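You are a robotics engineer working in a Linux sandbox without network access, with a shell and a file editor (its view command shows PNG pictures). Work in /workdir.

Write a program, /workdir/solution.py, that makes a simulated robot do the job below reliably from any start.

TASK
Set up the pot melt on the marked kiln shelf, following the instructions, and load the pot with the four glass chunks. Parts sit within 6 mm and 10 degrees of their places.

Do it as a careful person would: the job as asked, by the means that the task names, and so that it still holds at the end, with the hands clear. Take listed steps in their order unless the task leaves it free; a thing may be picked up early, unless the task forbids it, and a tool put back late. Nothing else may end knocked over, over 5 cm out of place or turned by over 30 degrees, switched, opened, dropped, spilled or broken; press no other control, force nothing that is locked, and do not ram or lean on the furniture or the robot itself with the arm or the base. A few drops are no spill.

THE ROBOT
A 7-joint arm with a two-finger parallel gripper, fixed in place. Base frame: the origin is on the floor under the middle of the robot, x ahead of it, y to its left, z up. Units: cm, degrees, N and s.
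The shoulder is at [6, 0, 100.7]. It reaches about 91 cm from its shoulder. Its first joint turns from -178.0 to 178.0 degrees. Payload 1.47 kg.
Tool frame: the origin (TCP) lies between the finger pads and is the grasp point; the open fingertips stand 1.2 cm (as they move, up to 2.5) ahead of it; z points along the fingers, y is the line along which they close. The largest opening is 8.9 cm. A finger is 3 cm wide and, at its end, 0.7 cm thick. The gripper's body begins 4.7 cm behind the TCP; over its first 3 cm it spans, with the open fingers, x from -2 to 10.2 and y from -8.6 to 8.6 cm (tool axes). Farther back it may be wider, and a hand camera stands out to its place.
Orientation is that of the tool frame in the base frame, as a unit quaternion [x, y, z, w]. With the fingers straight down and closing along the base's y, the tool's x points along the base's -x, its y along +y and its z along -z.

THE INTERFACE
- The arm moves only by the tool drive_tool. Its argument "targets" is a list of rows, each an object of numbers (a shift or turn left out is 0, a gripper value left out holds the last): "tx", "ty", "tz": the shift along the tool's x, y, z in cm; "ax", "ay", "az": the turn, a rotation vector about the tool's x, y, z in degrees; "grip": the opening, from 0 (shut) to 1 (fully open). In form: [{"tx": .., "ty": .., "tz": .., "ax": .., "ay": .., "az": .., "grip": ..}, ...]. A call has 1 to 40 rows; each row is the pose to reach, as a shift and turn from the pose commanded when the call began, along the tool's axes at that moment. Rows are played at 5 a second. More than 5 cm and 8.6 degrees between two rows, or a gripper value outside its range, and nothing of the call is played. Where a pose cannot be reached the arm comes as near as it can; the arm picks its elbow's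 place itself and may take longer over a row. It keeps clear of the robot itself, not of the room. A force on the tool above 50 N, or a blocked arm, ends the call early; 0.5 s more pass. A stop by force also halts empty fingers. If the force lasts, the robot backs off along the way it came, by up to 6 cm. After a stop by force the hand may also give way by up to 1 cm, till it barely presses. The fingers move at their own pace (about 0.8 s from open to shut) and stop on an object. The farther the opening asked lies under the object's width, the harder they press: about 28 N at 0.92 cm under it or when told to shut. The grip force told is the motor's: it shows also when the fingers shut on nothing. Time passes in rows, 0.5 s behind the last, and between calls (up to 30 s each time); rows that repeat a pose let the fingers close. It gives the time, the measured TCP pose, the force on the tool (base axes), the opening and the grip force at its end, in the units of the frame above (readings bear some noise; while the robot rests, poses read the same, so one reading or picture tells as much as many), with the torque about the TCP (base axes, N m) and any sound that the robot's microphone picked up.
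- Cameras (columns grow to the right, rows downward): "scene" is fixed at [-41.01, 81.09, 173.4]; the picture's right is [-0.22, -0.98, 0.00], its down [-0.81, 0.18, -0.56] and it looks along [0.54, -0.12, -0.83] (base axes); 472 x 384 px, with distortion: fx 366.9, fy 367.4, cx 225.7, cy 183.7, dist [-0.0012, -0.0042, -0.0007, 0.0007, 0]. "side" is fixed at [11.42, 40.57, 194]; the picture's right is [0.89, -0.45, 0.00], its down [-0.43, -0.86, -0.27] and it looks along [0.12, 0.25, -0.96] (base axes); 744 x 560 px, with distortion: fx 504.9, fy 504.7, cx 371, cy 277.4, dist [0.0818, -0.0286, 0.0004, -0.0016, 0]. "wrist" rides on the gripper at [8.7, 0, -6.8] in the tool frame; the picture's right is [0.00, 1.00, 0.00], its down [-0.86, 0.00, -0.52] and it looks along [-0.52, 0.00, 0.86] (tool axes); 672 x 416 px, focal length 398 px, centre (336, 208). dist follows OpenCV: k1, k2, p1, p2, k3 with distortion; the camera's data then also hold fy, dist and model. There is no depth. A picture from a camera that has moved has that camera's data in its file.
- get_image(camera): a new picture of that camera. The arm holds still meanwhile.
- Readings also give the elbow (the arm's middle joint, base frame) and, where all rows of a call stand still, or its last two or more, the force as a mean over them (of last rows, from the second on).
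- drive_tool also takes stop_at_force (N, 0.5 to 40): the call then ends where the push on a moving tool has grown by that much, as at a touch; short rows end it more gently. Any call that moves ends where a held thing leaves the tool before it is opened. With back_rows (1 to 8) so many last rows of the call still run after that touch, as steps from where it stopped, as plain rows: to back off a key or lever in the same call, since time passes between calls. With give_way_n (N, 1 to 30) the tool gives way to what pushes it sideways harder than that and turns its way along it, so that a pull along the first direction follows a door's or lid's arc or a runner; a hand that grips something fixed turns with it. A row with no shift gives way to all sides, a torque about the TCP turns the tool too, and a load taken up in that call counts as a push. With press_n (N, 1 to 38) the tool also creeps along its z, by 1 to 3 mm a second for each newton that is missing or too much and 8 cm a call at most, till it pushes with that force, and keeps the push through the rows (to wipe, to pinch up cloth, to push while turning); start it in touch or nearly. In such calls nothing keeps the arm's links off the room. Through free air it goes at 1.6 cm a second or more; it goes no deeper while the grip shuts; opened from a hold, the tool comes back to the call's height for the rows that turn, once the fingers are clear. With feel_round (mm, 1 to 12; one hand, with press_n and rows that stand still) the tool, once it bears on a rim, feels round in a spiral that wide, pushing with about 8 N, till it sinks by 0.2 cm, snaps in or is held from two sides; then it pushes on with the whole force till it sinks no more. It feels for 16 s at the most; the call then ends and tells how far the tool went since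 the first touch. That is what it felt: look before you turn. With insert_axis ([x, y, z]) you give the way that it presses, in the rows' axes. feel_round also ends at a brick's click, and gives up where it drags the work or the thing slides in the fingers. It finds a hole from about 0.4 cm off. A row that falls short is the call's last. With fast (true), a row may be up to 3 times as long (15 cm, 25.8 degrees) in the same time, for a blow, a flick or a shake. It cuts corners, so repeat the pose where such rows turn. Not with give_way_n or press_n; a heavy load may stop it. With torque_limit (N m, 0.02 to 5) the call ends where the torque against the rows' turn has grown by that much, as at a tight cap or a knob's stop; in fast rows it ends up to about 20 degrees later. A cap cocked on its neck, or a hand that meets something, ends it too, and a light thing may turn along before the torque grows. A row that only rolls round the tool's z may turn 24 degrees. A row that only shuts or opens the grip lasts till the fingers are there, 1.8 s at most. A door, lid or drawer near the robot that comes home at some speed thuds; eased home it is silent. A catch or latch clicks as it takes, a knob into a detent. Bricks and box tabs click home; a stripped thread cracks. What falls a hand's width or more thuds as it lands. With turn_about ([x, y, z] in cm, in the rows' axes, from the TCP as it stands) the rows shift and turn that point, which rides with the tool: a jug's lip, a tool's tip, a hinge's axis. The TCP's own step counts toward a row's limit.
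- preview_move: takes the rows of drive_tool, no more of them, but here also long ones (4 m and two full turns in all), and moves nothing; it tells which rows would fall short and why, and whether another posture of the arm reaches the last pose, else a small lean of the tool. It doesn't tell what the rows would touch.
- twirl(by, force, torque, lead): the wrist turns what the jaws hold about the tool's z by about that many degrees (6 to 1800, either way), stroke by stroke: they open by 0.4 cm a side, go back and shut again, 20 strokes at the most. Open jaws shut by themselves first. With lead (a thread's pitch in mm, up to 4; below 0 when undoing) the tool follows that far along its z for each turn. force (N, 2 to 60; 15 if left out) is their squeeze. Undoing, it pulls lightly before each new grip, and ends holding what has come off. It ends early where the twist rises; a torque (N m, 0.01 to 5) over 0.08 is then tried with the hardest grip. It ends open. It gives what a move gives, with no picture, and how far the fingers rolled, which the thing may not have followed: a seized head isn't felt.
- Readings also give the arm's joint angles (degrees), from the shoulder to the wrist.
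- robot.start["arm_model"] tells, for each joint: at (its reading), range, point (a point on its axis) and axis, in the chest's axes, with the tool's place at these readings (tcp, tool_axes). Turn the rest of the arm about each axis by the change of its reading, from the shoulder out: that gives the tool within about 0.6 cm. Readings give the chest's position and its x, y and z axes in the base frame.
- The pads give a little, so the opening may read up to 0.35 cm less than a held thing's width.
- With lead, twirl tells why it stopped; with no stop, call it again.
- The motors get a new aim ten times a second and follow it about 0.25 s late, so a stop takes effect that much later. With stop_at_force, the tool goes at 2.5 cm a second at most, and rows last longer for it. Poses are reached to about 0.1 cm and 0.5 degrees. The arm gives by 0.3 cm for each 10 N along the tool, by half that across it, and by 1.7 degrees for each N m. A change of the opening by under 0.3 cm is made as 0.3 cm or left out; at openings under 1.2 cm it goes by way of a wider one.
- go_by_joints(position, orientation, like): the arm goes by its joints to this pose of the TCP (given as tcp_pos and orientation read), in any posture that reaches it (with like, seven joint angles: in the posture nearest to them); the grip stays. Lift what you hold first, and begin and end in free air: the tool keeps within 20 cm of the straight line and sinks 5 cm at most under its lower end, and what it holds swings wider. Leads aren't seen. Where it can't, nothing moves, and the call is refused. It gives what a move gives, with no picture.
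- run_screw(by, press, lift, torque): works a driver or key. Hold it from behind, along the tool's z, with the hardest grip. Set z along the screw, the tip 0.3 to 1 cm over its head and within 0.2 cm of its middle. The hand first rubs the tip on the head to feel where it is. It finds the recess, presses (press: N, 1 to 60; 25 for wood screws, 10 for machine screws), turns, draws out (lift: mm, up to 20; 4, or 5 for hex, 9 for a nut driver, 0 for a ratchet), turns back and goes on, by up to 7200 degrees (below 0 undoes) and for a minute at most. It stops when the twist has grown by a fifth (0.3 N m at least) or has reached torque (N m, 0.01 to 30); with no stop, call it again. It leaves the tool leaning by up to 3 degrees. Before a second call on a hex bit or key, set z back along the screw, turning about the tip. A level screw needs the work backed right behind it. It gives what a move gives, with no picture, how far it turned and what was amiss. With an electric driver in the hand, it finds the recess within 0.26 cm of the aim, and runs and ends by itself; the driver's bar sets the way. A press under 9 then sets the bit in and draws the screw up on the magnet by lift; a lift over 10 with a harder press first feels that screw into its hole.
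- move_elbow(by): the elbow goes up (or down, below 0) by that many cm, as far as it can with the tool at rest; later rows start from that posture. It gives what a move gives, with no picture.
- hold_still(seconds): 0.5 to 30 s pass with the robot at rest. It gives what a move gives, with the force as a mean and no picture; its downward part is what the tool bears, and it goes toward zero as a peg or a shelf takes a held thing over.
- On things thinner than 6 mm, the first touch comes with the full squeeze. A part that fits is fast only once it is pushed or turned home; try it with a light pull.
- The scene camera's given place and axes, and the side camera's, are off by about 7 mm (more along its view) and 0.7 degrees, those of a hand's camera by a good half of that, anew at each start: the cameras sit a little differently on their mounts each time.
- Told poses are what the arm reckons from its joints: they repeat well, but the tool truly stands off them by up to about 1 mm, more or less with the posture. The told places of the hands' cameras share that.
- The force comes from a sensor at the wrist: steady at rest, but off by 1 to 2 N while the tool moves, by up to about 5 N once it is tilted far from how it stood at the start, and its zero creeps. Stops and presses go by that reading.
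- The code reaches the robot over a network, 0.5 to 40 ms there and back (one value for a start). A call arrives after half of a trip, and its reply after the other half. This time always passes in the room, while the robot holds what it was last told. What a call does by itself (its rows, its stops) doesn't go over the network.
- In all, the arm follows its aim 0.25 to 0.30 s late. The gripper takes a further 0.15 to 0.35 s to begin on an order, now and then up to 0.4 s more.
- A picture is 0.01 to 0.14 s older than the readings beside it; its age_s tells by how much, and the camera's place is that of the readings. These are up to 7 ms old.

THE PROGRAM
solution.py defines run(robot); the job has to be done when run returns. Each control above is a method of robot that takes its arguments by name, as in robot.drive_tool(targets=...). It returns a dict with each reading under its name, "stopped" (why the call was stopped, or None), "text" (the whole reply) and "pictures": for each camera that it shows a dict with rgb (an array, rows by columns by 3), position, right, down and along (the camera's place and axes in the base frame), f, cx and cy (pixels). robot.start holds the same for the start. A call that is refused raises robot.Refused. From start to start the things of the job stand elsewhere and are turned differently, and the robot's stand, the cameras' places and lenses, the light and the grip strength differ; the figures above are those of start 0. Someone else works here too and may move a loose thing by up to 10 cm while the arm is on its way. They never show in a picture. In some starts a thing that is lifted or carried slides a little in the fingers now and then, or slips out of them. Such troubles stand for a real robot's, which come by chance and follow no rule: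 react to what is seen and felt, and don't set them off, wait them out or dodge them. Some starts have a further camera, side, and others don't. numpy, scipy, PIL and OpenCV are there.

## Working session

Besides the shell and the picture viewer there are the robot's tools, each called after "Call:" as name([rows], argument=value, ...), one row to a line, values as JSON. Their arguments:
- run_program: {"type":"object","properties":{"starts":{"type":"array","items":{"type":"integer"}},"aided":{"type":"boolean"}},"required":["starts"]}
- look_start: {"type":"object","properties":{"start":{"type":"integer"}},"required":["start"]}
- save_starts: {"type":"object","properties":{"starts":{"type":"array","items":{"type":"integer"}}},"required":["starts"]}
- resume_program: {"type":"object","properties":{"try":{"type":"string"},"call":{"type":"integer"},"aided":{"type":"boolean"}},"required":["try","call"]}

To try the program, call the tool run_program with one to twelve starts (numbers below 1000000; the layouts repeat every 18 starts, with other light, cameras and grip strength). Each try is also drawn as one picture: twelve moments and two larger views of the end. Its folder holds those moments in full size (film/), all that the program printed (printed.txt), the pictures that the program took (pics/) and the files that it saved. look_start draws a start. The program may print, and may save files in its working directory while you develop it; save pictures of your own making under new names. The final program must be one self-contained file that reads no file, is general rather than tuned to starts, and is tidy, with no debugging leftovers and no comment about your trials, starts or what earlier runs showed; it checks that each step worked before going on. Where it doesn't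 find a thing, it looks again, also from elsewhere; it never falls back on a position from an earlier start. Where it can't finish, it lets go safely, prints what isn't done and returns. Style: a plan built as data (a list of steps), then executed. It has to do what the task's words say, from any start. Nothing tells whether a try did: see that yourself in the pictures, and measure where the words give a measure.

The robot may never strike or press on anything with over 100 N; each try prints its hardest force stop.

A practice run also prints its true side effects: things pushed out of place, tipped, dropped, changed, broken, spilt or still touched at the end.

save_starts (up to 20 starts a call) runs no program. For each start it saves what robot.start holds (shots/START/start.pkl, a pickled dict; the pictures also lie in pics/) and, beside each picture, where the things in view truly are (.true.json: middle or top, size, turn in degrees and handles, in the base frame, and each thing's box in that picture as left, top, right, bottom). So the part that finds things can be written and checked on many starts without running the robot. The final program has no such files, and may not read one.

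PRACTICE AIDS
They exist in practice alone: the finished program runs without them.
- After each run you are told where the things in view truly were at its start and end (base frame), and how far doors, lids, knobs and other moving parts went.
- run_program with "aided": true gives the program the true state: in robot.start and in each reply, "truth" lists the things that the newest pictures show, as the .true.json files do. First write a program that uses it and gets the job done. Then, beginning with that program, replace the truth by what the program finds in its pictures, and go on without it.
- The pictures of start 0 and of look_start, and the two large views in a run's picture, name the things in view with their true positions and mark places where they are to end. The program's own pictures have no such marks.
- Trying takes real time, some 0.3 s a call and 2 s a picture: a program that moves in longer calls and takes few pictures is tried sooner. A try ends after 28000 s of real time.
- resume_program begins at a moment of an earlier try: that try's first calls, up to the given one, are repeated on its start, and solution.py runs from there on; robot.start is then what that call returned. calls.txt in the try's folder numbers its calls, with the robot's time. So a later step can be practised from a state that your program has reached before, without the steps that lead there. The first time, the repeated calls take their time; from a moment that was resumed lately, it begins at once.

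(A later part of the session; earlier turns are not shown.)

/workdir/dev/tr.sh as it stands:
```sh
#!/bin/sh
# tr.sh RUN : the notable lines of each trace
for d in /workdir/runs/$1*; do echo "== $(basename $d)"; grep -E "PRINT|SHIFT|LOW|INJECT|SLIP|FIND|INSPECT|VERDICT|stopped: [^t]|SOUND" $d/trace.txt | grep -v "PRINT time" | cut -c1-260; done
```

```bash
cd /workdir && dev/tr.sh 015 | grep -v "set up and"
```

```text
== 015_start10
[206]   FIND_AGAIN post (7.11 52.22 68.46 y145.4 t0.0) -> (7.74 57.44 68.46 y138.2 t0.0) post sc 0.80 err [-0.06  0.04 -0.1 ] a0 tilt0 pic 36
[206] PRINT Putting a post on the far right square: the post was not where it had been.
[602] INSPECT pic 105 pot 0.84 ring 0.85 post 0.64 post 0.65 post 0.66 bar 0.76 bar 0.73 yell 0.67 gree 0.71 blue 0.21 whit 0.66 post 0.73
[602] VERDICT ring 0.00 post 0.07 post 0.16 post 0.11 post 0.05 bar 0.09 bar 0.10 pot 0.10 bl(-2.5 -1.0 0.1 a9 t109) wh(0.5 -1.5 -0.1 a-21 t0) gr(-0.8 1.5 0.0 a4 t0) ye(1.5 1.0 0.0 a2 t0)
== 015_start11
[109]   FIND_AGAIN ring (31.86 53.80 68.49 y0.0 t0.0) -> (32.93 50.96 68.49 y0.0 t0.0) ring sc 0.82 err [ 0.03  0.06 -0.01] a-0 tilt0 pic 16
[109] PRINT Putting the ring on the circle: the ring was not where it had been.
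[122] INSPECT pic 19 
[372]    SLIP at [64.3 35.4 79.9]
[372] PRINT Putting a bar in the near notches: a move was stopped: stopped in row 4: the held thing left the tool; the commanded pose is now the measured one.
[394]   FIND_AGAIN bar (65.34 36.45 68.49 y45.0 t0.0) -> (65.41 36.25 68.48 y44.2 t0.0) bar sc 0.83 err [ 0.01  0.05 -0.02] a0 tilt0 pic 70
[408] INSPECT pic 73 post 0.71 post 0.66 post 0.70 post 0.72 bar 0.83 ring 0.72
[514]   LOW shelf score 0.67
[514]   LOW shelf score 0.70
[561]   FIND_AGAIN green chunk (66.95 22.90 68.49 y78.5 t0.0) -> (67.00 22.91 68.49 y-11.0 t0.0) green chunk sc 0.81 err [-0.    0.01 -0.03] a-1 tilt0 pic 100
[561] PRINT Putting the green chunk in the pot: the green chunk was not where it had been.
[628]   LOW shelf score 0.67
[690] INSPECT pic 121 pot 0.81 post 0.65 post 0.63 post 0.64 post 0.69 bar 0.73 yell 0.60 blue 0.45 whit 0.62 ring 0.72 bar 0.72 gree 0.63
[690] VERDICT ring 0.10 post 0.15 post 0.07 post 0.07 post 0.15 bar 0.16 bar 0.07 pot 0.10 bl(1.6 2.1 0.1 a31 t81) wh(-1.5 1.2 -0.1 a2 t0) gr(2.4 -0.7 -0.1 a12 t174) ye(-1.0 -1.1 0.0 a-4 t0)
== 015_start12
[186]    SLIP at [16.7 54.9 81.5]
[186] PRINT Putting a post on the far right square: a move was stopped: stopped in row 4: the held thing left the tool; the commanded pose is now the measured one.
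[207]   FIND_AGAIN post (16.71 54.87 68.45 y-35.6 t0.0) -> (20.08 56.73 69.73 y-46.0 t90.0) post sc 0.78 err [ 0.04 -0.07 -0.07] a0 tilt90 pic 34
[269]   FIND_AGAIN post (20.49 51.75 69.77 y-105.0 t89.8) -> (20.54 51.75 69.73 y74.8 t90.0) post sc 0.82 err [ 0.1  -0.09 -0.07] a-0 tilt90 pic 45
[336]   FIND_AGAIN post (22.86 51.15 68.63 y-75.0 t0.4) -> (22.53 50.97 68.45 y105.7 t0.0) post sc 0.81 err [ 0.03 -0.03 -0.11] a1 tilt0 pic 56
[740] INSPECT pic 125 pot 0.81 ring 0.83 post 0.66 post 0.64 post 0.68 bar 0.72 bar 0.74 yell 0.75 gree 0.64 blue 0.66 whit 0.70 post 0.66
[740] VERDICT ring 0.22 post 0.10 post 0.08 post 0.07 post 0.07 bar 0.04 bar 0.14 pot 0.10 bl(1.6 1.6 0.0 a5 t0) wh(-1.1 1.4 -0.1 a0 t0) gr(1.8 -0.8 0.0 a-8 t0) ye(-1.0 -1.1 0.0 a0 t0)
== 015_start13
[251]   FIND_AGAIN post (12.92 64.28 68.47 y-14.4 t0.0) -> (20.50 58.39 68.47 y-12.5 t0.0) post sc 0.86 err [-0.2  -0.01 -0.09] a-0 tilt0 pic 41
[251] PRINT Putting a post on the near left square: the post was not where it had been.
[613] INSPECT pic 103 pot 0.82 ring 0.70 post 0.69 post 0.72 post 0.68 bar 0.74 bar 0.75 yell 0.64 gree 0.74 blue 0.69 whit 0.68 post 0.70
[613] VERDICT ring 0.10 post 0.06 post 0.12 post 0.09 post 0.12 bar 0.20 bar 0.06 pot 0.00 bl(1.4 1.5 0.0 a4 t0) wh(-1.3 1.8 -0.1 a4 t0) gr(0.8 -1.6 0.0 a2 t0) ye(-1.6 -1.2 0.0 a-1 t0)
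== 015_start14
[288]    SLIP at [69.1 31.8 74.7]
[288] PRINT Putting a bar in the far notches: a move was stopped: stopped in row 6: the held thing left the tool; the commanded pose is now the measured one.
[309]   FIND_AGAIN bar (69.99 32.64 68.51 y44.1 t0.0) -> (69.76 32.64 68.51 y43.9 t0.0) bar sc 0.91 err [-0.04  0.04  0.01] a-0 tilt0 pic 54
[322] INSPECT pic 57 ring 0.79 post 0.71 post 0.71 post 0.71 post 0.75
[604] INSPECT pic 105 pot 0.82 ring 0.79 post 0.59 post 0.63 post 0.63 post 0.71 bar 0.69 yell 0.71 gree 0.51 blue 0.41 whit 0.68 bar 0.75
[604] VERDICT ring 0.10 post 0.11 post 0.16 post 0.07 post 0.09 bar 0.13 bar 0.07 pot 0.10 bl(1.5 1.0 0.0 a-2 t0) wh(-1.0 1.8 -0.1 a-13 t0) gr(2.2 -1.4 0.0 a2 t106) ye(-0.9 -1.8 0.0 a-3 t0)
== 015_start15
[140] PRINT A post is not seen where it was; looking for it.
[155]   FIND_AGAIN post (19.58 39.24 68.47 y140.7 t0.0) -> (19.13 38.91 68.47 y145.0 t0.0) post sc 0.82 err [ 0.03  0.01 -0.09] a-0 tilt0 pic 25
[155] PRINT Putting a post on the far left square: a post had been moved.
[598] INSPECT pic 101 pot 0.82 ring 0.69 post 0.66 post 0.71 post 0.71 bar 0.76 bar 0.74 yell 0.70 gree 0.43 blue 0.65 whit 0.69 post 0.66
[598] VERDICT ring 0.00 post 0.05 post 0.02 post 0.05 post 0.15 bar 0.05 bar 0.23 pot 0.10 bl(-1.8 -0.5 0.0 a-2 t0) wh(1.3 -1.8 -0.1 a1 t0) gr(-1.6 1.9 0.0 a19 t106) ye(0.9 1.4 0.0 a-2 t0)
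```

```bash
cd /workdir && ls && wc -l src/*.py dev/hooks.py && cat dev/build.sh && cat dev/tr.sh && cat dev/ed.py
```

```text
dev
pics
runs
shots
solution.py
src
start0
  298 src/a_shapes.py
  363 src/b_vision.py
  168 src/c_arm.py
  243 src/d_scene.py
  174 src/e_grasp.py
  166 src/f_handle.py
  242 src/g_job.py
   84 dev/hooks.py
 1738 total
#!/bin/sh
cd /workdir; cat src/*.py > solution.py; [ "$1" = final ] || cat dev/hooks.py >> solution.py; python3 -c "import ast;ast.parse(open('solution.py').read())"; wc -l solution.py
#!/bin/sh
# tr.sh RUN : the notable lines of each trace
for d in /workdir/runs/$1*; do echo "== $(basename $d)"; grep -E "PRINT|SHIFT|LOW|INJECT|SLIP|FIND|INSPECT|VERDICT|stopped: [^t]|SOUND" $d/trace.txt | grep -v "PRINT time" | cut -c1-260; done
import glob
def sub(k, a, b):
    f=glob.glob('/workdir/src/%s_*.py'%k)[0] if len(k)==1 else k
    s=open(f).read(); assert s.count(a)==1, (f,s.count(a),a[:70]); open(f,'w').write(s.replace(a,b))
def between(k, a, z, b):
    f=glob.glob('/workdir/src/%s_*.py'%k)[0]; s=open(f).read(); i=s.index(a); j=s.index(z,i) if z else len(s); open(f,'w').write(s[:i]+b+s[j:])
```

```bash
cd /workdir && cat src/a_shapes.py
```

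```text
"""Sets up a pot melt on the marked kiln shelf and loads the pot with four glass chunks.

Everything is found with the hand camera, by fitting the known shapes of the parts to the edges
in its pictures. Lengths are in cm, angles in degrees, and poses are 4 x 4 matrices.
"""
from collections import Counter
from dataclasses import dataclass, replace
from functools import lru_cache
from itertools import product

import cv2
import numpy as np
from numpy.linalg import inv, norm
from scipy.spatial import ConvexHull, KDTree
from scipy.spatial.transform import Rotation


# ---------------------------------------------------------------------------------------------
# Geometry
# ---------------------------------------------------------------------------------------------

UP = np.array([0.0, 0.0, 1.0])


def pose(at=(0, 0, 0), turn=(0, 0, 0)):
    """The pose with this origin and rotation vector."""
    result = np.eye(4)
    result[:3, :3] = cv2.Rodrigues(np.radians(np.array(turn, float)))[0]
    result[:3, 3] = at
    return result


def spin(angle):
    return pose(turn=(0, 0, angle))


def shifted(frame, by):
    return pose(by) @ frame


def apply(frame, points):
    return np.asarray(points, float) @ frame[:3, :3].T + frame[:3, 3]


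def turn_of(frame):
    return Rotation.from_matrix(frame[:3, :3]).as_rotvec(degrees=True)


def bearing(vector):
    return np.degrees(np.arctan2(vector[..., 1], vector[..., 0]))


def heading(angle):
    return np.array([np.cos(np.radians(angle)), np.sin(np.radians(angle)), 0.0])


def angle_between(a, b):
    return np.degrees(np.arccos(np.clip(np.dot(a, b) / (norm(a) * norm(b)), -1, 1)))


def tilt_of(frame):
    return angle_between(frame[:3, 2], UP)


def gap(a, b):
    """The distance and the angle between two poses."""
    return norm(a[:3, 3] - b[:3, 3]), norm(turn_of(inv(a) @ b))


def wrap(angle, period=360.0):
    return (angle + period / 2) % period - period / 2


def box(x, y, z):
    return np.array(list(product(x, y, z)), float)


def segment(a, b, count):
    """Samples of a straight edge, each a point and a direction."""
    a, b = np.array(a, float), np.array(b, float)
    points = np.linspace(a, b, count + 2)[1:-1]
    return np.c_[points, np.tile((b - a) / norm(b - a), (count, 1))]


def rectangle(x, y, z, counts):
    corners = [(x[0], y[0], z), (x[1], y[0], z), (x[1], y[1], z), (x[0], y[1], z)]
    return np.vstack([segment(corners[i - 1], corners[i], counts[(i + 1) % 2]) for i in range(4)])


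def circle(radius, z, count):
    a = np.arange(count) * 2 * np.pi / count
    return np.c_[radius * np.cos(a), radius * np.sin(a), np.full(count, z),
                 -np.sin(a), np.cos(a), np.zeros(count)]


def staves(section, count=24):
    """A round wall with this section of (radius, z) points, as convex pieces."""
    step = 360 / count
    return [np.array([r * heading(step * (i + side)) + z * UP
                      for r, z in section for side in (-0.6, 0.6)]) for i in range(count)]


class Shape:
    """A body made of convex solids, with samples of its edges and of its inside."""

    def __init__(self, solids, edges=np.zeros((0, 6)), inside=np.zeros((0, 3)), drawn=False, middle=None):
        self.corners = np.vstack(solids)
        self.edges, self.inside, self.drawn = edges, inside, drawn
        self.cloud = np.vstack([self.corners, edges[:, :3], inside])
        self.size = np.ptp(self.corners, axis=0)
        self.middle = self.corners.min(0) + self.size / 2 if middle is None else np.array(middle)
        self.radius = norm(self.corners - self.middle, axis=1).max()
        faces = [np.unique(ConvexHull(s).equations.round(4), axis=0) for s in solids]
        most = max(map(len, faces))
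        self.planes = np.array([np.pad(f, ((0, most - len(f)), (0, 0)), "edge") for f in faces])

    def resting(self, turn, on=(0, 0, 0)):
        """The pose, turned so, with the middle over that point and the lowest corner at its height."""
        lowest = apply(turn, self.corners)[:, 2].min()
        return shifted(turn, on - apply(turn, self.middle) * (1, 1, 0) - lowest * UP)

    def _heights(self, points):
        return np.tensordot(points, self.planes[..., :3], (-1, -1)) + self.planes[..., 3]

    def distance(self, points):
        """How far the points lie outside, at least; negative for those within."""
        return self._heights(points).max(-1).min(-1)

    def hides(self, eye, points):
        """Which points the body hides from the eye; those on its surface that face the eye are seen."""
        a, b = self._heights(eye) + 0.04, self._heights(points) + 0.04
        crossing = a / np.where(np.abs(a - b) < 1e-9, 1e-9, a - b)
        enters = np.where(a - b > -1e-9, crossing, 0).max(-1)
        leaves = np.where(a - b > -1e-9, 1, crossing).min(-1)
        return (np.maximum(enters, 0) < np.minimum(leaves, 1)).any(-1)


# ---------------------------------------------------------------------------------------------
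# The parts. Each frame has its origin in the middle of the foot; notch and bar run along x.
# ---------------------------------------------------------------------------------------------

SHELF_TOP, NOTCH_FLOOR, BAR_SIDE = 1.4, 4.2, 1.2
POT_FOOT, POT_FLOOR = 0.6, 1.2  # the pot's narrow foot goes down between the bars
POST_X, POST_Y = 7.2, 2.9
SIDES = (-1, 1)

SLAB = [box((-9.5, 9.5), (-9.5, 9.5), (0, SHELF_TOP))]
SHELF = Shape(SLAB, rectangle((-9.47, 9.47), (-9.47, 9.47), SHELF_TOP - 0.05, (36, 36)),
              box(np.linspace(-9, 9, 13), np.linspace(-9, 9, 13), (SHELF_TOP,)))
CIRCLE = Shape(SLAB, circle(5.36, SHELF_TOP, 36), drawn=True)
MARKS = Shape(SLAB, np.vstack([circle(5.36, SHELF_TOP, 48)] + [
    rectangle(i * POST_X + np.array([-1.413, 1.413]), j * POST_Y + np.array([-1.413, 1.413]),
              SHELF_TOP, (5, 5)) for i, j in product(SIDES, SIDES)]), drawn=True)

RING = Shape(staves([(5.0, 0), (5.2, 0), (5.0, 2.2), (5.2, 2.2)]),
             np.vstack([circle(r, z, 48) for r in (4.99, 5.19) for z in (0, 2.19)]),
             np.vstack([circle(5.1, z, 24)[:, :3] for z in (0.7, 1.4)]))

POST = Shape([box((-1.28, 1.28), (-1.28, 1.28), (0, 4.17))]
             + [box((-1.28, 1.28), (0.71 * s, 1.28 * s), (3, 4.88)) for s in SIDES],
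             np.vstack([rectangle((-1.28, 1.28), (0.71 * s, 1.28 * s), 4.88, (8, 2)) for s in SIDES]
                       + [rectangle((-1.28, 1.28), (-0.71, 0.71), 4.17, (6, 4)),
                          rectangle((-1.28, 1.28), (-1.28, 1.28), 0, (6, 6))]
                       + [segment((1.28 * i, 1.28 * j, 0), (1.28 * i, 1.28 * j, 4.88), 9)
                          for i, j in product(SIDES, SIDES)]),
             box((-0.9, 0, 0.9), (-0.9, 0.9), (0.5, 1.8, 3.1, 4.4)))

BAR = Shape([box((-9, 9), (-0.59, 0.59), (0.01, 1.19))],
            np.vstack([rectangle((-8.98, 8.98), (-0.585, 0.585), z, (30, 5)) for z in (0.02, 1.17)]),
            box(np.linspace(-8.6, 8.6, 24), (0,), (0.6,)))

BAR_ENDS, PAST_BAR_ENDS = (Shape([BAR.corners], np.vstack(edges)) for edges in (
    [rectangle((7.9 * s, 8.98 * s), (-0.585, 0.585), z, (3, 6))[6:] for s in SIDES for z in (0.02, 1.17)],
    [segment((9.3 * s, y, z), (10.5 * s, y, z), 5) for s in SIDES for y in (-0.585, 0.585) for z in (0.02, 1.17)]))

POT = Shape(staves([(3.62, POT_FOOT), (4.2, POT_FOOT), (4.55, 5.6), (5.0, 5.6)])
            + [np.vstack([circle(r, z, 8)[:, :3] for z in (bottom, POT_FLOOR)])
               for r, bottom in ((4.0, POT_FOOT), (2.1, 0))],
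            np.vstack([circle(5.0, 5.6, 64), circle(4.55, 5.6, 32), circle(4.19, 0.68, 48),
                       circle(3.73, POT_FLOOR, 32), circle(0.67, POT_FLOOR, 12)]),
            np.vstack([circle(3.51 + 0.186 * z, z, 24)[:, :3] for z in (2.2, 3.2, 4.4)]))

CHUNK = Shape([np.vstack([box((-1.05, 1.05), (-1.05, 1.05), (0, 1.1)),
                          box((-0.6, 0.6), (-0.6, 0.6), (1.95,))])],
              np.vstack([rectangle((-h, h), (-h, h), z, (n, n))
                         for h, z, n in ((1.05, 0, 5), (1.05, 1.1, 7), (0.6, 1.95, 2))]
                        + [segment((1.05 * i, 1.05 * j, 0), (1.05 * i, 1.05 * j, 1.1), 2)
                           for i, j in product(SIDES, SIDES)]),
              box((-0.7, 0, 0.7), (-0.7, 0, 0.7), (0.5, 1.2)))

CHUNK_BULK = Shape([box((-1.1, 1.1), (-1.1, 1.1), (0, 2.0))],
                   np.vstack([rectangle((-1.1, 1.1), (-1.1, 1.1), z, (3, 3)) for z in (0, 1, 2)]))

SOCKET_BOXES = [((-1.75, 1.75), (-1.95, 0.25), (9.1, 12.9)), ((-4.2, 4.2), (0.3, 1.1), (6.8, 15.2)),
                ((-4.95, 4.95), (1.2, 8.0), (0, 15.9))]
SOCKET = Shape([box(*b) for b in SOCKET_BOXES],
               np.vstack([rectangle(x, y, level, (12, 4)) for x, y, z in SOCKET_BOXES for level in z]
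                         + [segment((side, y[0], z[0]), (side, y[0], z[1]), 8)
                            for x, y, z in SOCKET_BOXES for side in x]),
               box((-1.1, 0, 1.1), (-1.4, -0.6), (10, 11, 12)), middle=(0, -1, 11))


@dataclass(frozen=True)
class Kind:
    """A sort of part. Its colour is told by logarithms of ratios, against those of the bench."""
    name: str
    shape: Shape
    count: int
    period: float     # it looks alike again after this turn; 0 where it is round
    width: float      # between the jaws
    redness: tuple                # range of log(red / green)
    yellowness: tuple = (-9, 9)   # range of log(green / blue)
    sallowness: tuple = (-9, 9)   # range of yellowness less redness, which shadows don't change
    darkness: float = 0.0         # if given, its brightness is at most this share of its surroundings'
    showing: float = 0.7          # the share of it that shows this colour for sure


KINDS = {kind.name: kind for kind in (
    Kind("pot", POT, 1, 0, 0.8, (0.42, 1.4), sallowness=(-0.9, 0.0)),
    Kind("ring", RING, 1, 0, 0.5, (-0.15, 0.3), sallowness=(-0.2, 0.1), darkness=0.75),
    Kind("post", POST, 4, 180, 2.6, (-0.02, 0.32), sallowness=(0.09, 0.35)),
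    Kind("bar", BAR, 2, 180, 1.2, (-0.05, 0.2), sallowness=(0.035, 0.135)),
    Kind("yellow chunk", CHUNK, 1, 90, 2.2, (0.0, 0.45), (0.6, 9), (0.45, 9), showing=0.4),
    Kind("green chunk", CHUNK, 1, 90, 2.2, (-9, -0.08), (0.33, 9), showing=0.4),
    Kind("blue chunk", CHUNK, 1, 90, 2.2, (-9, 0.2), (-9, -0.2), showing=0.4),
    Kind("white chunk", CHUNK, 1, 90, 2.2, (-0.08, 0.2), sallowness=(0.02, 0.125), showing=0.6),
)}
TINGED = {KINDS["white chunk"]: replace(KINDS["white chunk"], redness=(-0.06, 0.33), sallowness=(-0.12, 0.13))}
KILN_SOCKET = Kind("socket", SOCKET, 1, 360, 0, (-0.3, 0.3), sallowness=(-0.3, 0.3), darkness=0.45)


@dataclass(eq=False)
class Part:
    kind: Kind
    pose: np.ndarray
    score: float = 0.0
    sightings: int = 0
    step: object = None  # the step of the plan in which it was put in its place

    @property
    def middle(self):
        return apply(self.pose, self.kind.shape.middle)

    @property
    def body(self):
        return self.kind.shape, self.pose

    @property
    def heights(self):
        return apply(self.pose, self.kind.shape.corners)[:, 2]


# ---------------------------------------------------------------------------------------------
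# The hand, in the tool frame
# ---------------------------------------------------------------------------------------------

FULL_OPENING = 8.9
CAMERA = pose((8.65, 0, -6.735), (0, -31.15, 0)) @ spin(90)


def fingertip(opening):
    """How far the fingertips stand ahead of the TCP."""
    return np.sqrt(5.8 ** 2 - (opening / 2 - 0.8) ** 2) - 3.27


@lru_cache(maxsize=64)
def _hand(opening):
    tip, inner = fingertip(opening), opening / 2
    seen_tip = np.sqrt(5.517 ** 2 - (inner - 0.908) ** 2) - 3.241
    solids = [box((-2.7, 2.7), (-5.2, 5.2), (-14, -4.7)), box((-4, 4), (-4.5, 4.5), (-30, -11)),
              box((-6, -2), (-1.9, 1.9), (-13, -8)), box((2, 9), (-0.7, 0.7), (-13, -8)),
              apply(CAMERA, box((-1.4, 1.4), (-1.4, 1.4), (-2.8, -0.3)))]
    edges, skin = [], []
    for s in SIDES:
        pad, back, step = s * inner, s * (inner + 0.69), s * (inner + 1.4)
        solids += [box((-1.6, 1.6), (pad, back), (tip - 3.8, tip)),
                   box((-1.0, 1.0), (pad, step + 0.15 * s), (tip - 3.8, tip - 1.05)),
                   np.vstack([box((-1.6, 1.6), (pad, step), (tip - 3.4,)),
                              box((-1.6, 1.6), (pad, s * (inner + 2.6)), (tip - 5.3,)),
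                              box((-0.8, 0.8), (pad, s * (5.4 + 0.77 * inner)), (-7, -3.3 - 0.4 * inner))])]
        edges += [segment((1.594, s * (inner + 0.25), seen_tip), (1.594, back, seen_tip), 5),
                  segment((1.594, back, seen_tip), (1.594, back, seen_tip - 1), 6),
                  segment((0.778, step, seen_tip - 0.9), (0.778, step, seen_tip - 2.3), 8),
                  segment((1.3, pad + 0.015 * s, seen_tip + 0.13), (-1.3, pad + 0.015 * s, seen_tip + 0.13), 8),
                  segment((-1.466, pad + 0.015 * s, seen_tip - 0.3), (-1.466, pad + 0.015 * s, seen_tip - 2), 6)]
        skin += [segment((x * wide, s * (inner + low), tip - start), (x * wide, s * (inner + high), tip - end), 5)
                 for x in SIDES for wide, low, start, high, end in
                 ((1.6, 0.69, 0, 0.69, 3.4), (1.0, 1.55, 1.05, 1.55, 3.8), (1.6, 1.4, 3.4, 2.6, 5.3))]
    return Shape(solids, np.vstack(edges)), Shape(solids[5:], np.vstack(skin))


def hand(opening):
    """The whole hand; its edges are the outline of the fingers as the hand camera sees it."""
    return _hand(round(float(opening), 2))[0]


def fingers(opening):
    return _hand(round(float(opening), 2))[1]
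```

```bash
cd /workdir && cat src/b_vision.py
```

```text
# ---------------------------------------------------------------------------------------------
# Pictures
# ---------------------------------------------------------------------------------------------

def sample(image, pixels):
    flat = np.asarray(pixels, np.float32).reshape(len(pixels), -1, 2)
    values = cv2.remap(image, flat, None, cv2.INTER_LINEAR, borderMode=cv2.BORDER_CONSTANT)
    return values.reshape(np.shape(pixels)[:-1] + image.shape[2:])


def blur(image, sigma):
    return cv2.GaussianBlur(image, (0, 0), sigma)


def within(values, bounds, soft):
    return np.clip(np.minimum(values - bounds[0], bounds[1] - values) / soft + 0.5, 0, 1)


class Optics:
    """What is learnt about the hand camera: how it sits, and what colour it gives the bench."""

    def __init__(self):
        self.mount = np.eye(4)
        self.bench_colour = np.zeros(2, np.float32)


class View:
    """One picture of the hand camera."""

    def __init__(self, picture, opening, optics):
        self.optics, self.opening = optics, opening
        self.focal, self.centre = picture["f"], np.array([picture["cx"], picture["cy"]]) - 0.5
        axes = np.c_[picture["right"], picture["down"], picture["along"]]
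        self.told = pose(picture["position"], Rotation.from_matrix(axes).as_rotvec(degrees=True))
        self.tool = self.told @ inv(CAMERA)
        rgb = np.asarray(picture["rgb"], np.float32)[..., :3]
        self.size = np.array(rgb.shape[1::-1])
        red, green, blue = cv2.split(blur(rgb, 0.7))
        self.signal = np.dstack([(red + green + blue) / 3, 1.5 * (red - green), 1.5 * (green - blue)])
        self.colour = -np.diff(np.log(blur(rgb, 1.4) + 10), axis=2)
        self._fields, self._tints = {}, {}

    @property
    def camera(self):
        return self.told @ self.optics.mount

    def pixels(self, seen):
        """Where points that are given in the camera's frame lie in the picture."""
        return seen[..., :2] / np.maximum(seen[..., 2:], 0.5) * self.focal + self.centre

    def project(self, points):
        return self.pixels(apply(inv(self.camera), points))

    def on_level(self, pixels, z):
        """The points at height z that these pixels show."""
        camera = self.camera
        rays = np.c_[(pixels - self.centre) / self.focal, np.ones(len(pixels))] @ camera[:3, :3].T
        return camera[:3, 3] + rays * ((z - camera[2, 3]) / np.minimum(rays[:, 2:], -1e-3))

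    def scale(self, point):
        """Pixels to a cm at that point."""
        return self.focal / norm(point - self.camera[:3, 3])

    def framed(self, pixels):
        return ((pixels > 4) & (pixels < self.size - 5)).all(-1)

    def shows(self, points, bodies=()):
        """Which points lie in the picture, hidden neither by the fingers nor by those bodies."""
        shown = self.framed(self.project(points))
        for shape, frame in [(fingers(self.opening), self.tool), *bodies]:
            if shown.any():
                local = inv(frame)
                shown[shown] = ~shape.hides(apply(local, self.camera[:3, 3]), apply(local, points[shown]))
        return shown

    def edges_of(self, shape, frame, bodies=()):
        return shape.edges[self.shows(apply(frame, shape.edges[:, :3]), [(shape, frame), *bodies])]

    def outline(self, seen_as, edges):
        """Pixels and unit normals of the edges of a shape with that pose in the camera's frame."""
        points = apply(seen_as, edges[:, :3])
        pixels = self.pixels(points)
        along = self.pixels(points + 0.05 * edges[:, 3:] @ seen_as[:3, :3].T) - pixels
        return pixels, along[:, ::-1] * (-1, 1) / (norm(along, axis=1, keepdims=True) + 1e-9)

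    def field(self, sigma):
        """The direction of the picture's edges as cosine and sine of the doubled angle."""
        if sigma not in self._fields:
            light = blur(self.signal[..., 0], 2)[..., None] + 20
            dx, dy = (cv2.Sobel(self.signal, cv2.CV_32F, *d, scale=1 / 8) / light for d in ((1, 0), (0, 1)))
            xx, yy, xy = (blur(p.sum(2), sigma) for p in (dx * dx, dy * dy, dx * dy))
            self._fields[sigma] = np.dstack([xx - yy, 2 * xy]) / (xx + yy + 0.0005 / sigma)[..., None]
        return self._fields[sigma]

    def tint(self, kind):
        """How well each pixel's colour fits that kind of part, from 0 to 1."""
        if kind not in self._tints:
            red, yellow = cv2.split(self.colour - self.optics.bench_colour)
            fit = (within(red, kind.redness, 0.05) * within(yellow, kind.yellowness, 0.05)
                   * within(yellow - red, kind.sallowness, 0.025))
            if kind.darkness:
                light = blur(self.signal[..., 0], 1) + 10
                around = cv2.morphologyEx(light, cv2.MORPH_CLOSE, np.ones((81, 81), np.uint8))
                fit *= within(light / around, (-1, kind.darkness), 0.2)
            self._tints[kind] = fit.astype(np.float32)
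        return self._tints[kind]

    def agreement(self, shape, frame, bodies=(), shifts=np.zeros((1, 3)), sigma=1.0):
        """How well the picture's edges follow the shape at each shift, and how many were asked."""
        edges = self.edges_of(shape, frame, bodies)
        if len(edges) < 8:
            return np.zeros(len(shifts)), 0
        nx, ny = self.outline(inv(self.camera) @ frame, edges)[1].T
        found = sample(self.field(sigma), self.project(apply(frame, edges[:, :3]) + shifts[:, None]))
        return (found[..., 0] * (nx * nx - ny * ny) + found[..., 1] * 2 * nx * ny).mean(1), len(edges)

    def coloured(self, kind, frame, bodies=(), shifts=np.zeros((1, 3))):
        """The share of the part that shows its colour at each shift, and the share that is in view."""
        points = apply(frame, kind.shape.inside)
        shown = self.shows(points, bodies)
        if not shown.any():
            return np.zeros(len(shifts)), 0.0
        return sample(self.tint(kind), self.project(points[shown] + shifts[:, None])).mean(1), shown.mean()

    def match(self, seen_as, edges, reach, drawn):
        """The nearest clear edge (or drawn line) across each edge sample: pixel, normal, weight."""
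        pixels, normals = self.outline(seen_as, edges)
        steps = np.arange(-reach - 2.5, reach + 2.6, 0.5)
        across = pixels[:, None] + steps[:, None] * normals[:, None]
        along = normals[:, None, ::-1] * (-1, 1)
        profile = sum(sample(self.signal, across + k * along) for k in (-1.5, 0, 1.5)) / 3
        light = profile[..., 0]
        if drawn:
            strength = (light[:, 8:] + light[:, :-8]) / 2 - light[:, 4:-4]
            strength -= 0.15 * np.abs(light[:, 8:] - light[:, :-8])
        else:
            strength = norm(profile[:, 5:-3] - profile[:, 3:-5], axis=2)
        strength /= light.mean(1, keepdims=True) + 20
        before, here, after, steps = strength[:, :-2], strength[:, 1:-1], strength[:, 2:], steps[5:-5]
        peaks = np.where((here > before) & (here >= after), np.maximum(here, 0), 0)
        best = np.arange(len(edges)), np.argmax(np.sqrt(peaks) * np.exp(-(steps / reach) ** 2), axis=1)
        bend = np.minimum(before[best] - 2 * here[best] + after[best], -1e-9)
        offset = steps[best[1]] + 0.25 * np.clip((before[best] - after[best]) / bend, -1, 1)
        weight = np.clip((peaks[best] - 0.015) / 0.05, 0, 1)
        weight *= self.framed(across[:, 4]) & self.framed(across[:, -5])
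        return pixels + offset[:, None] * normals, normals, weight


# ---------------------------------------------------------------------------------------------
# Fitting and finding
# ---------------------------------------------------------------------------------------------

def adjust(sights, poses, spread, reaches):
    """Finds the numbers x, about 0 by that spread, for which the edges lie best on the pictures.

    A sight is (view, edges, drawn), and poses(x) gives each one's pose in its camera's frame.
    """
    x, firmness = np.zeros(len(spread)), np.diag(1 / np.square(spread))
    for reach in reaches:
        matches = [view.match(seen_as, edges, reach, drawn) if len(edges) else None
                   for (view, edges, drawn), seen_as in zip(sights, poses(x))]
        if not any(matches):
            break

        def misses(values):
            return np.concatenate([((view.pixels(apply(seen_as, edges[:, :3])) - m[0]) * m[1]).sum(1)
                                   for (view, edges, _), seen_as, m in zip(sights, poses(values), matches) if m])

        trust, miss = np.concatenate([m[2] for m in matches if m]), misses(x)
        slopes = np.array([(misses(x + 1e-3 * unit) - miss) / 1e-3 for unit in np.eye(len(x))]).T
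        change = np.zeros(len(x))
        for _ in range(6):
            weighted = slopes.T * trust / (1 + ((miss + slopes @ change) / (0.3 * reach)) ** 2)
            change = -np.linalg.solve(weighted @ slopes + firmness, weighted @ miss + firmness @ x)
        x = x + change
    return x


STANDING = (1.0, 1.0, 0.002, 0.01, 0.01, 10.0)
LOOSE = (1.0, 1.0, 1.0, 10.0, 10.0, 10.0)


def fit(views, shape, frame, spread=STANDING, bodies=(), axes=np.eye(4), slack=0.35):
    """The pose near this one at which the shape fits the views best.

    The spread tells how free it is to shift along and to turn about the given axes, and the
    slack how far off its edges may lie to begin with.
    """
    pivot = axes.copy()
    pivot[:3, 3] = apply(frame, shape.middle)
    local, cameras = inv(pivot) @ frame, [inv(view.camera) @ pivot for view in views]
    sights = [(view, view.edges_of(shape, frame, bodies), shape.drawn) for view in views]
    reach = max(3.0, slack * max(view.scale(pivot[:3, 3]) for view in views))
    last = 4.0 if shape is CHUNK else 2.0
    x = adjust(sights, lambda x: [camera @ pose(x[:3], x[3:]) @ local for camera in cameras],
               spread, np.round(np.geomspace(max(reach, last), last, 4) * 2) / 2)
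    return pivot @ pose(x[:3], x[3:]) @ local


def locate(views, kind, frame, bodies=(), spread=STANDING):
    """Fits a part, by default one that keeps its height and tilt. A bar is also slid along till its ends fit."""
    frame = fit(views, kind.shape, frame, spread, bodies)
    if kind.shape is BAR:
        steps = np.arange(-3, 3.01, 0.1)
        shifts, scores = steps[:, None] * frame[:3, 0], -0.3 * np.abs(steps)
        for view, (shape, sign) in product(views, ((BAR_ENDS, 1), (PAST_BAR_ENDS, -1))):
            agreement, asked = view.agreement(shape, frame, bodies, shifts)
            scores += sign * asked * np.maximum(agreement, 0)
        frame = fit(views, BAR, shifted(frame, shifts[np.argmax(scores)]), spread, bodies, slack=0.15)
    return frame


def judge(view, kind, frame, bodies=(), least=0.4):
    """How well the view bears out such a part there, from 0 to 1; None if it shows too little."""
    colour, shown = view.coloured(kind, frame, bodies)
    coarse = kind.shape is CHUNK and view.scale(frame[:3, 3]) > 14
    edges, asked = view.agreement(kind.shape, frame, bodies, sigma=2.5 if coarse else 1.0)
    if shown < least or not asked:
        return None
    return float(max(edges[0], 0) * min(1.0, colour[0] / kind.showing))


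def rate(views, kind, frame, bodies=()):
    """The mean judgement of the views that show the place, and their number."""
    scores = [s for s in (judge(view, kind, frame, bodies) for view in views) if s is not None]
    return (float(np.mean(scores)) if scores else 0.0), len(scores)


def in_fingers(view, kind, last, bodies):
    """The pose of a held part, and how well it is seen. It may have sunk and swung between the pads."""
    shape = kind.shape
    pads = pose(apply(view.tool, (0, 0, 1.7)), (0, 0, bearing(view.tool[:3, 1]) - 90))
    sinks = np.arange(-0.2, 2.3, 0.1)[:, None] * -UP
    guesses = []
    for swing in range(-24, 25, 4):
        frame = pads @ pose(turn=(0, swing, 0)) @ inv(pads) @ last
        scores = view.agreement(shape, frame, bodies, sinks, 2.5)[0] - 0.006 * abs(swing)
        guesses.append((scores.max(), shifted(frame, sinks[np.argmax(scores)])))
    starts = [last] + [frame for _, frame in sorted(guesses, key=lambda g: -g[0])[:2]]
    spread = (0.03, 0.01, 0.1, 0.1, 0.3, 0.1) if kind.period else (0.3, 0.1, 0.3, 2, 2, 0.01)
    frames = [fit([view], shape, frame, spread, bodies, pads, 0.2) for frame in starts]
    scores = [judge(view, kind, frame, bodies, 0.15) or 0.0 for frame in frames]
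    merits = [score - 0.012 * gap(last, f)[1] - 0.06 * gap(last, f)[0] for score, f in zip(scores, frames)]
    best = int(np.argmax(merits))
    return (last if shape is BAR else frames[best]), scores[best]


STANDS = {shape: [(0, 0, 0)] for shape in (RING, POST, BAR, POT, CHUNK, SOCKET)}
LIES = {**STANDS, POST: [(0, 0, 0), (90, 0, 0), (0, 90, 0), (180, 0, 0)]}
LEANS_ON = {RING: [(10, 0, 0), (22, 0, 0)], POT: [(12, 0, 0), (26, 0, 0)], CHUNK: [(30, 0, 0)],
            BAR: [(0, 6, 0), (0, 13, 0), (0, 22, 0)],
            POST: [a * axis for a in (18, 55, 72, 108, 125) for axis in np.eye(3)[:2]]
            + [turn_of(pose(turn=(90, 0, 0)) @ spin(a)) for a in (30, 60, 120, 150)]}


def turns_of(kind, rest=(0, 0, 0)):
    """The turns to try for a part that is tipped by this rotation vector."""
    step = 3 if kind.shape is BAR else 10 if kind.period else 20
    period = 360 if norm(rest) % 180 else kind.period or step
    return [spin(a) @ pose(turn=rest) for a in np.arange(0, period, step)]


def sweep(view, kind, middles, turns, bodies=(), keep=6):
    """Tries a part in these turns with its middle at these points, and gives the best poses."""
    shape, tried = kind.shape, []
    if not len(middles):
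        return []
    cells = np.unique(np.floor(middles[:, :2] / 6), axis=0, return_inverse=True)[1].ravel()
    for cell in np.unique(cells):
        points = middles[cells == cell]
        centre = points.mean(0)
        near = [b for b in bodies if norm(apply(b[1], b[0].middle) - centre) < b[0].radius + shape.radius + 8]
        sigma = 2.0 if view.scale(centre) < 16 else 3.5
        for turn in turns:
            frame = shifted(turn, centre - apply(turn, shape.middle))
            colour, shown = view.coloured(kind, frame, near, points - centre)
            likely = np.flatnonzero(colour > 0.6 * kind.showing)
            if shown >= 0.3 and len(likely):
                edges = view.agreement(shape, frame, near, points[likely] - centre, sigma)[0]
                scores = edges * np.minimum(colour[likely] + 0.9 - kind.showing, 1)
                best = np.argmax(scores)
                tried.append((scores[best], shifted(frame, points[likely[best]] - centre)))
    chosen = []
    for score, frame in sorted(tried, key=lambda t: -t[0]):
        if score < 0.15 or len(chosen) == keep:
            break
        if all(norm(apply(frame, shape.middle) - apply(f, shape.middle)) > 0.9
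               or norm(turn_of(inv(f) @ frame)) > 25 for f in chosen):
            chosen.append(frame)
    return chosen


def likely_middles(view, kind, z, centre=None, radius=np.inf):
    """Points at height z where the middle of such a part may be, judging by colour."""
    if centre is None:
        centre = view.on_level(view.centre[None], z)[0]
    span, step = min(radius, 45), 0.4 if view.scale(centre) < 16 else 0.25
    offsets = np.arange(-span, span + 0.01, step)
    points = box(centre[0] + offsets, centre[1] + offsets, (z,))
    points = points[norm(points[:, :2] - centre[:2], axis=1) <= radius]
    pixels = view.project(points)
    points, pixels = points[view.framed(pixels)], pixels[view.framed(pixels)]
    if kind.shape is RING or not len(points):
        return points
    tint = blur(view.tint(kind), {POT: 12, SOCKET: 8}.get(kind.shape, 1.5))
    if kind.shape is BAR:
        tint *= norm(view.field(4.0 if view.scale(centre) < 16 else 8.0), axis=2) > 0.6
    return points[sample(tint, pixels) > (0.8 if kind.shape is SOCKET else 0.5)]


def clashes(a, b, depth=0.35):
    """Whether two bodies would have to pass through each other."""
    if norm(apply(a[1], a[0].middle) - apply(b[1], b[0].middle)) > a[0].radius + b[0].radius:
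        return False
    if a[0] is b[0] and norm(apply(a[1], a[0].middle) - apply(b[1], b[0].middle)) < 1.0:
        return True
    return any(p[0].distance(apply(inv(p[1]) @ q[1], q[0].cloud)).min() < -depth for p, q in ((a, b), (b, a)))


def find_shelf(view, heights):
    """The shelf's pose by its drawn circle, squares and outline, or None."""
    pixels = box(np.arange(20, view.size[0] - 20, 3), np.arange(20, view.size[1] - 20, 3), (0,))[:, :2]
    centres = [view.on_level(view.centre[None] * (1, 0.7), z)[0] for z in heights]
    points = np.array([view.on_level(pixels, z + SHELF_TOP) - SHELF_TOP * UP for z in heights])
    roundness = np.array([view.agreement(CIRCLE, pose(c), shifts=p - c, sigma=2.0)[0]
                          for c, p in zip(centres, points)])
    found = []
    for _ in range(8):
        level, best = np.unravel_index(np.argmax(roundness), roundness.shape)
        roundness[:, norm(pixels - pixels[best], axis=1) < 20] = 0
        frame = fit([view], CIRCLE, pose(points[level, best]), (1, 1, 3, 0.01, 0.01, 0.01))
        frame = max((frame @ spin(a) for a in range(0, 180, 3)),
                    key=lambda f: sum(view.agreement(s, f, sigma=2.0)[0][0] for s in (MARKS, SHELF)))
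        frame = fit([view], MARKS, frame, (1, 1, 3, 0.01, 0.01, 10))
        (marks, asked), (outline, _) = view.agreement(MARKS, frame), view.agreement(SHELF, frame, sigma=2.0)
        if asked > 0.7 * len(MARKS.edges):
            found.append((min(marks[0], outline[0]), frame))
    score, frame = max(found, key=lambda f: f[0], default=(0, None))
    return frame if score > 0.5 else None


def calibrate(views, shelf, optics):
    """Finds the camera's true mount from the shelf's marks and the fingers; gives the shelf's pose."""
    sights = [(view, view.edges_of(MARKS, shelf), True) for view in views]
    sights += [(view, hand(view.opening).edges, False) for view in views]
    for reaches in ((22, 16, 10, 6), (6, 4, 3, 2)):
        def state(x):
            return shelf @ pose(x[:3], (0, 0, x[3])), optics.mount @ pose(x[4:7], x[7:])

        def poses(x):
            frame, mount = state(x)
            return [inv(view.told @ mount) @ frame for view in views] + [inv(CAMERA @ mount)] * len(views)

        shelf, optics.mount = state(adjust(sights, poses, [2, 2, 2, 3] + [0.5] * 3 + [0.5] * 3, reaches))
    return shelf


def learn_bench_colour(views, shelf, optics):
    around = apply(shelf, np.vstack([rectangle((-h, h), (-h, h), 0, (40, 40))[:, :3] for h in (11.5, 13)]))
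    optics.bench_colour = np.median(np.vstack([
        sample(view.colour, view.project(around))[view.shows(around)] for view in views]), axis=0)
```

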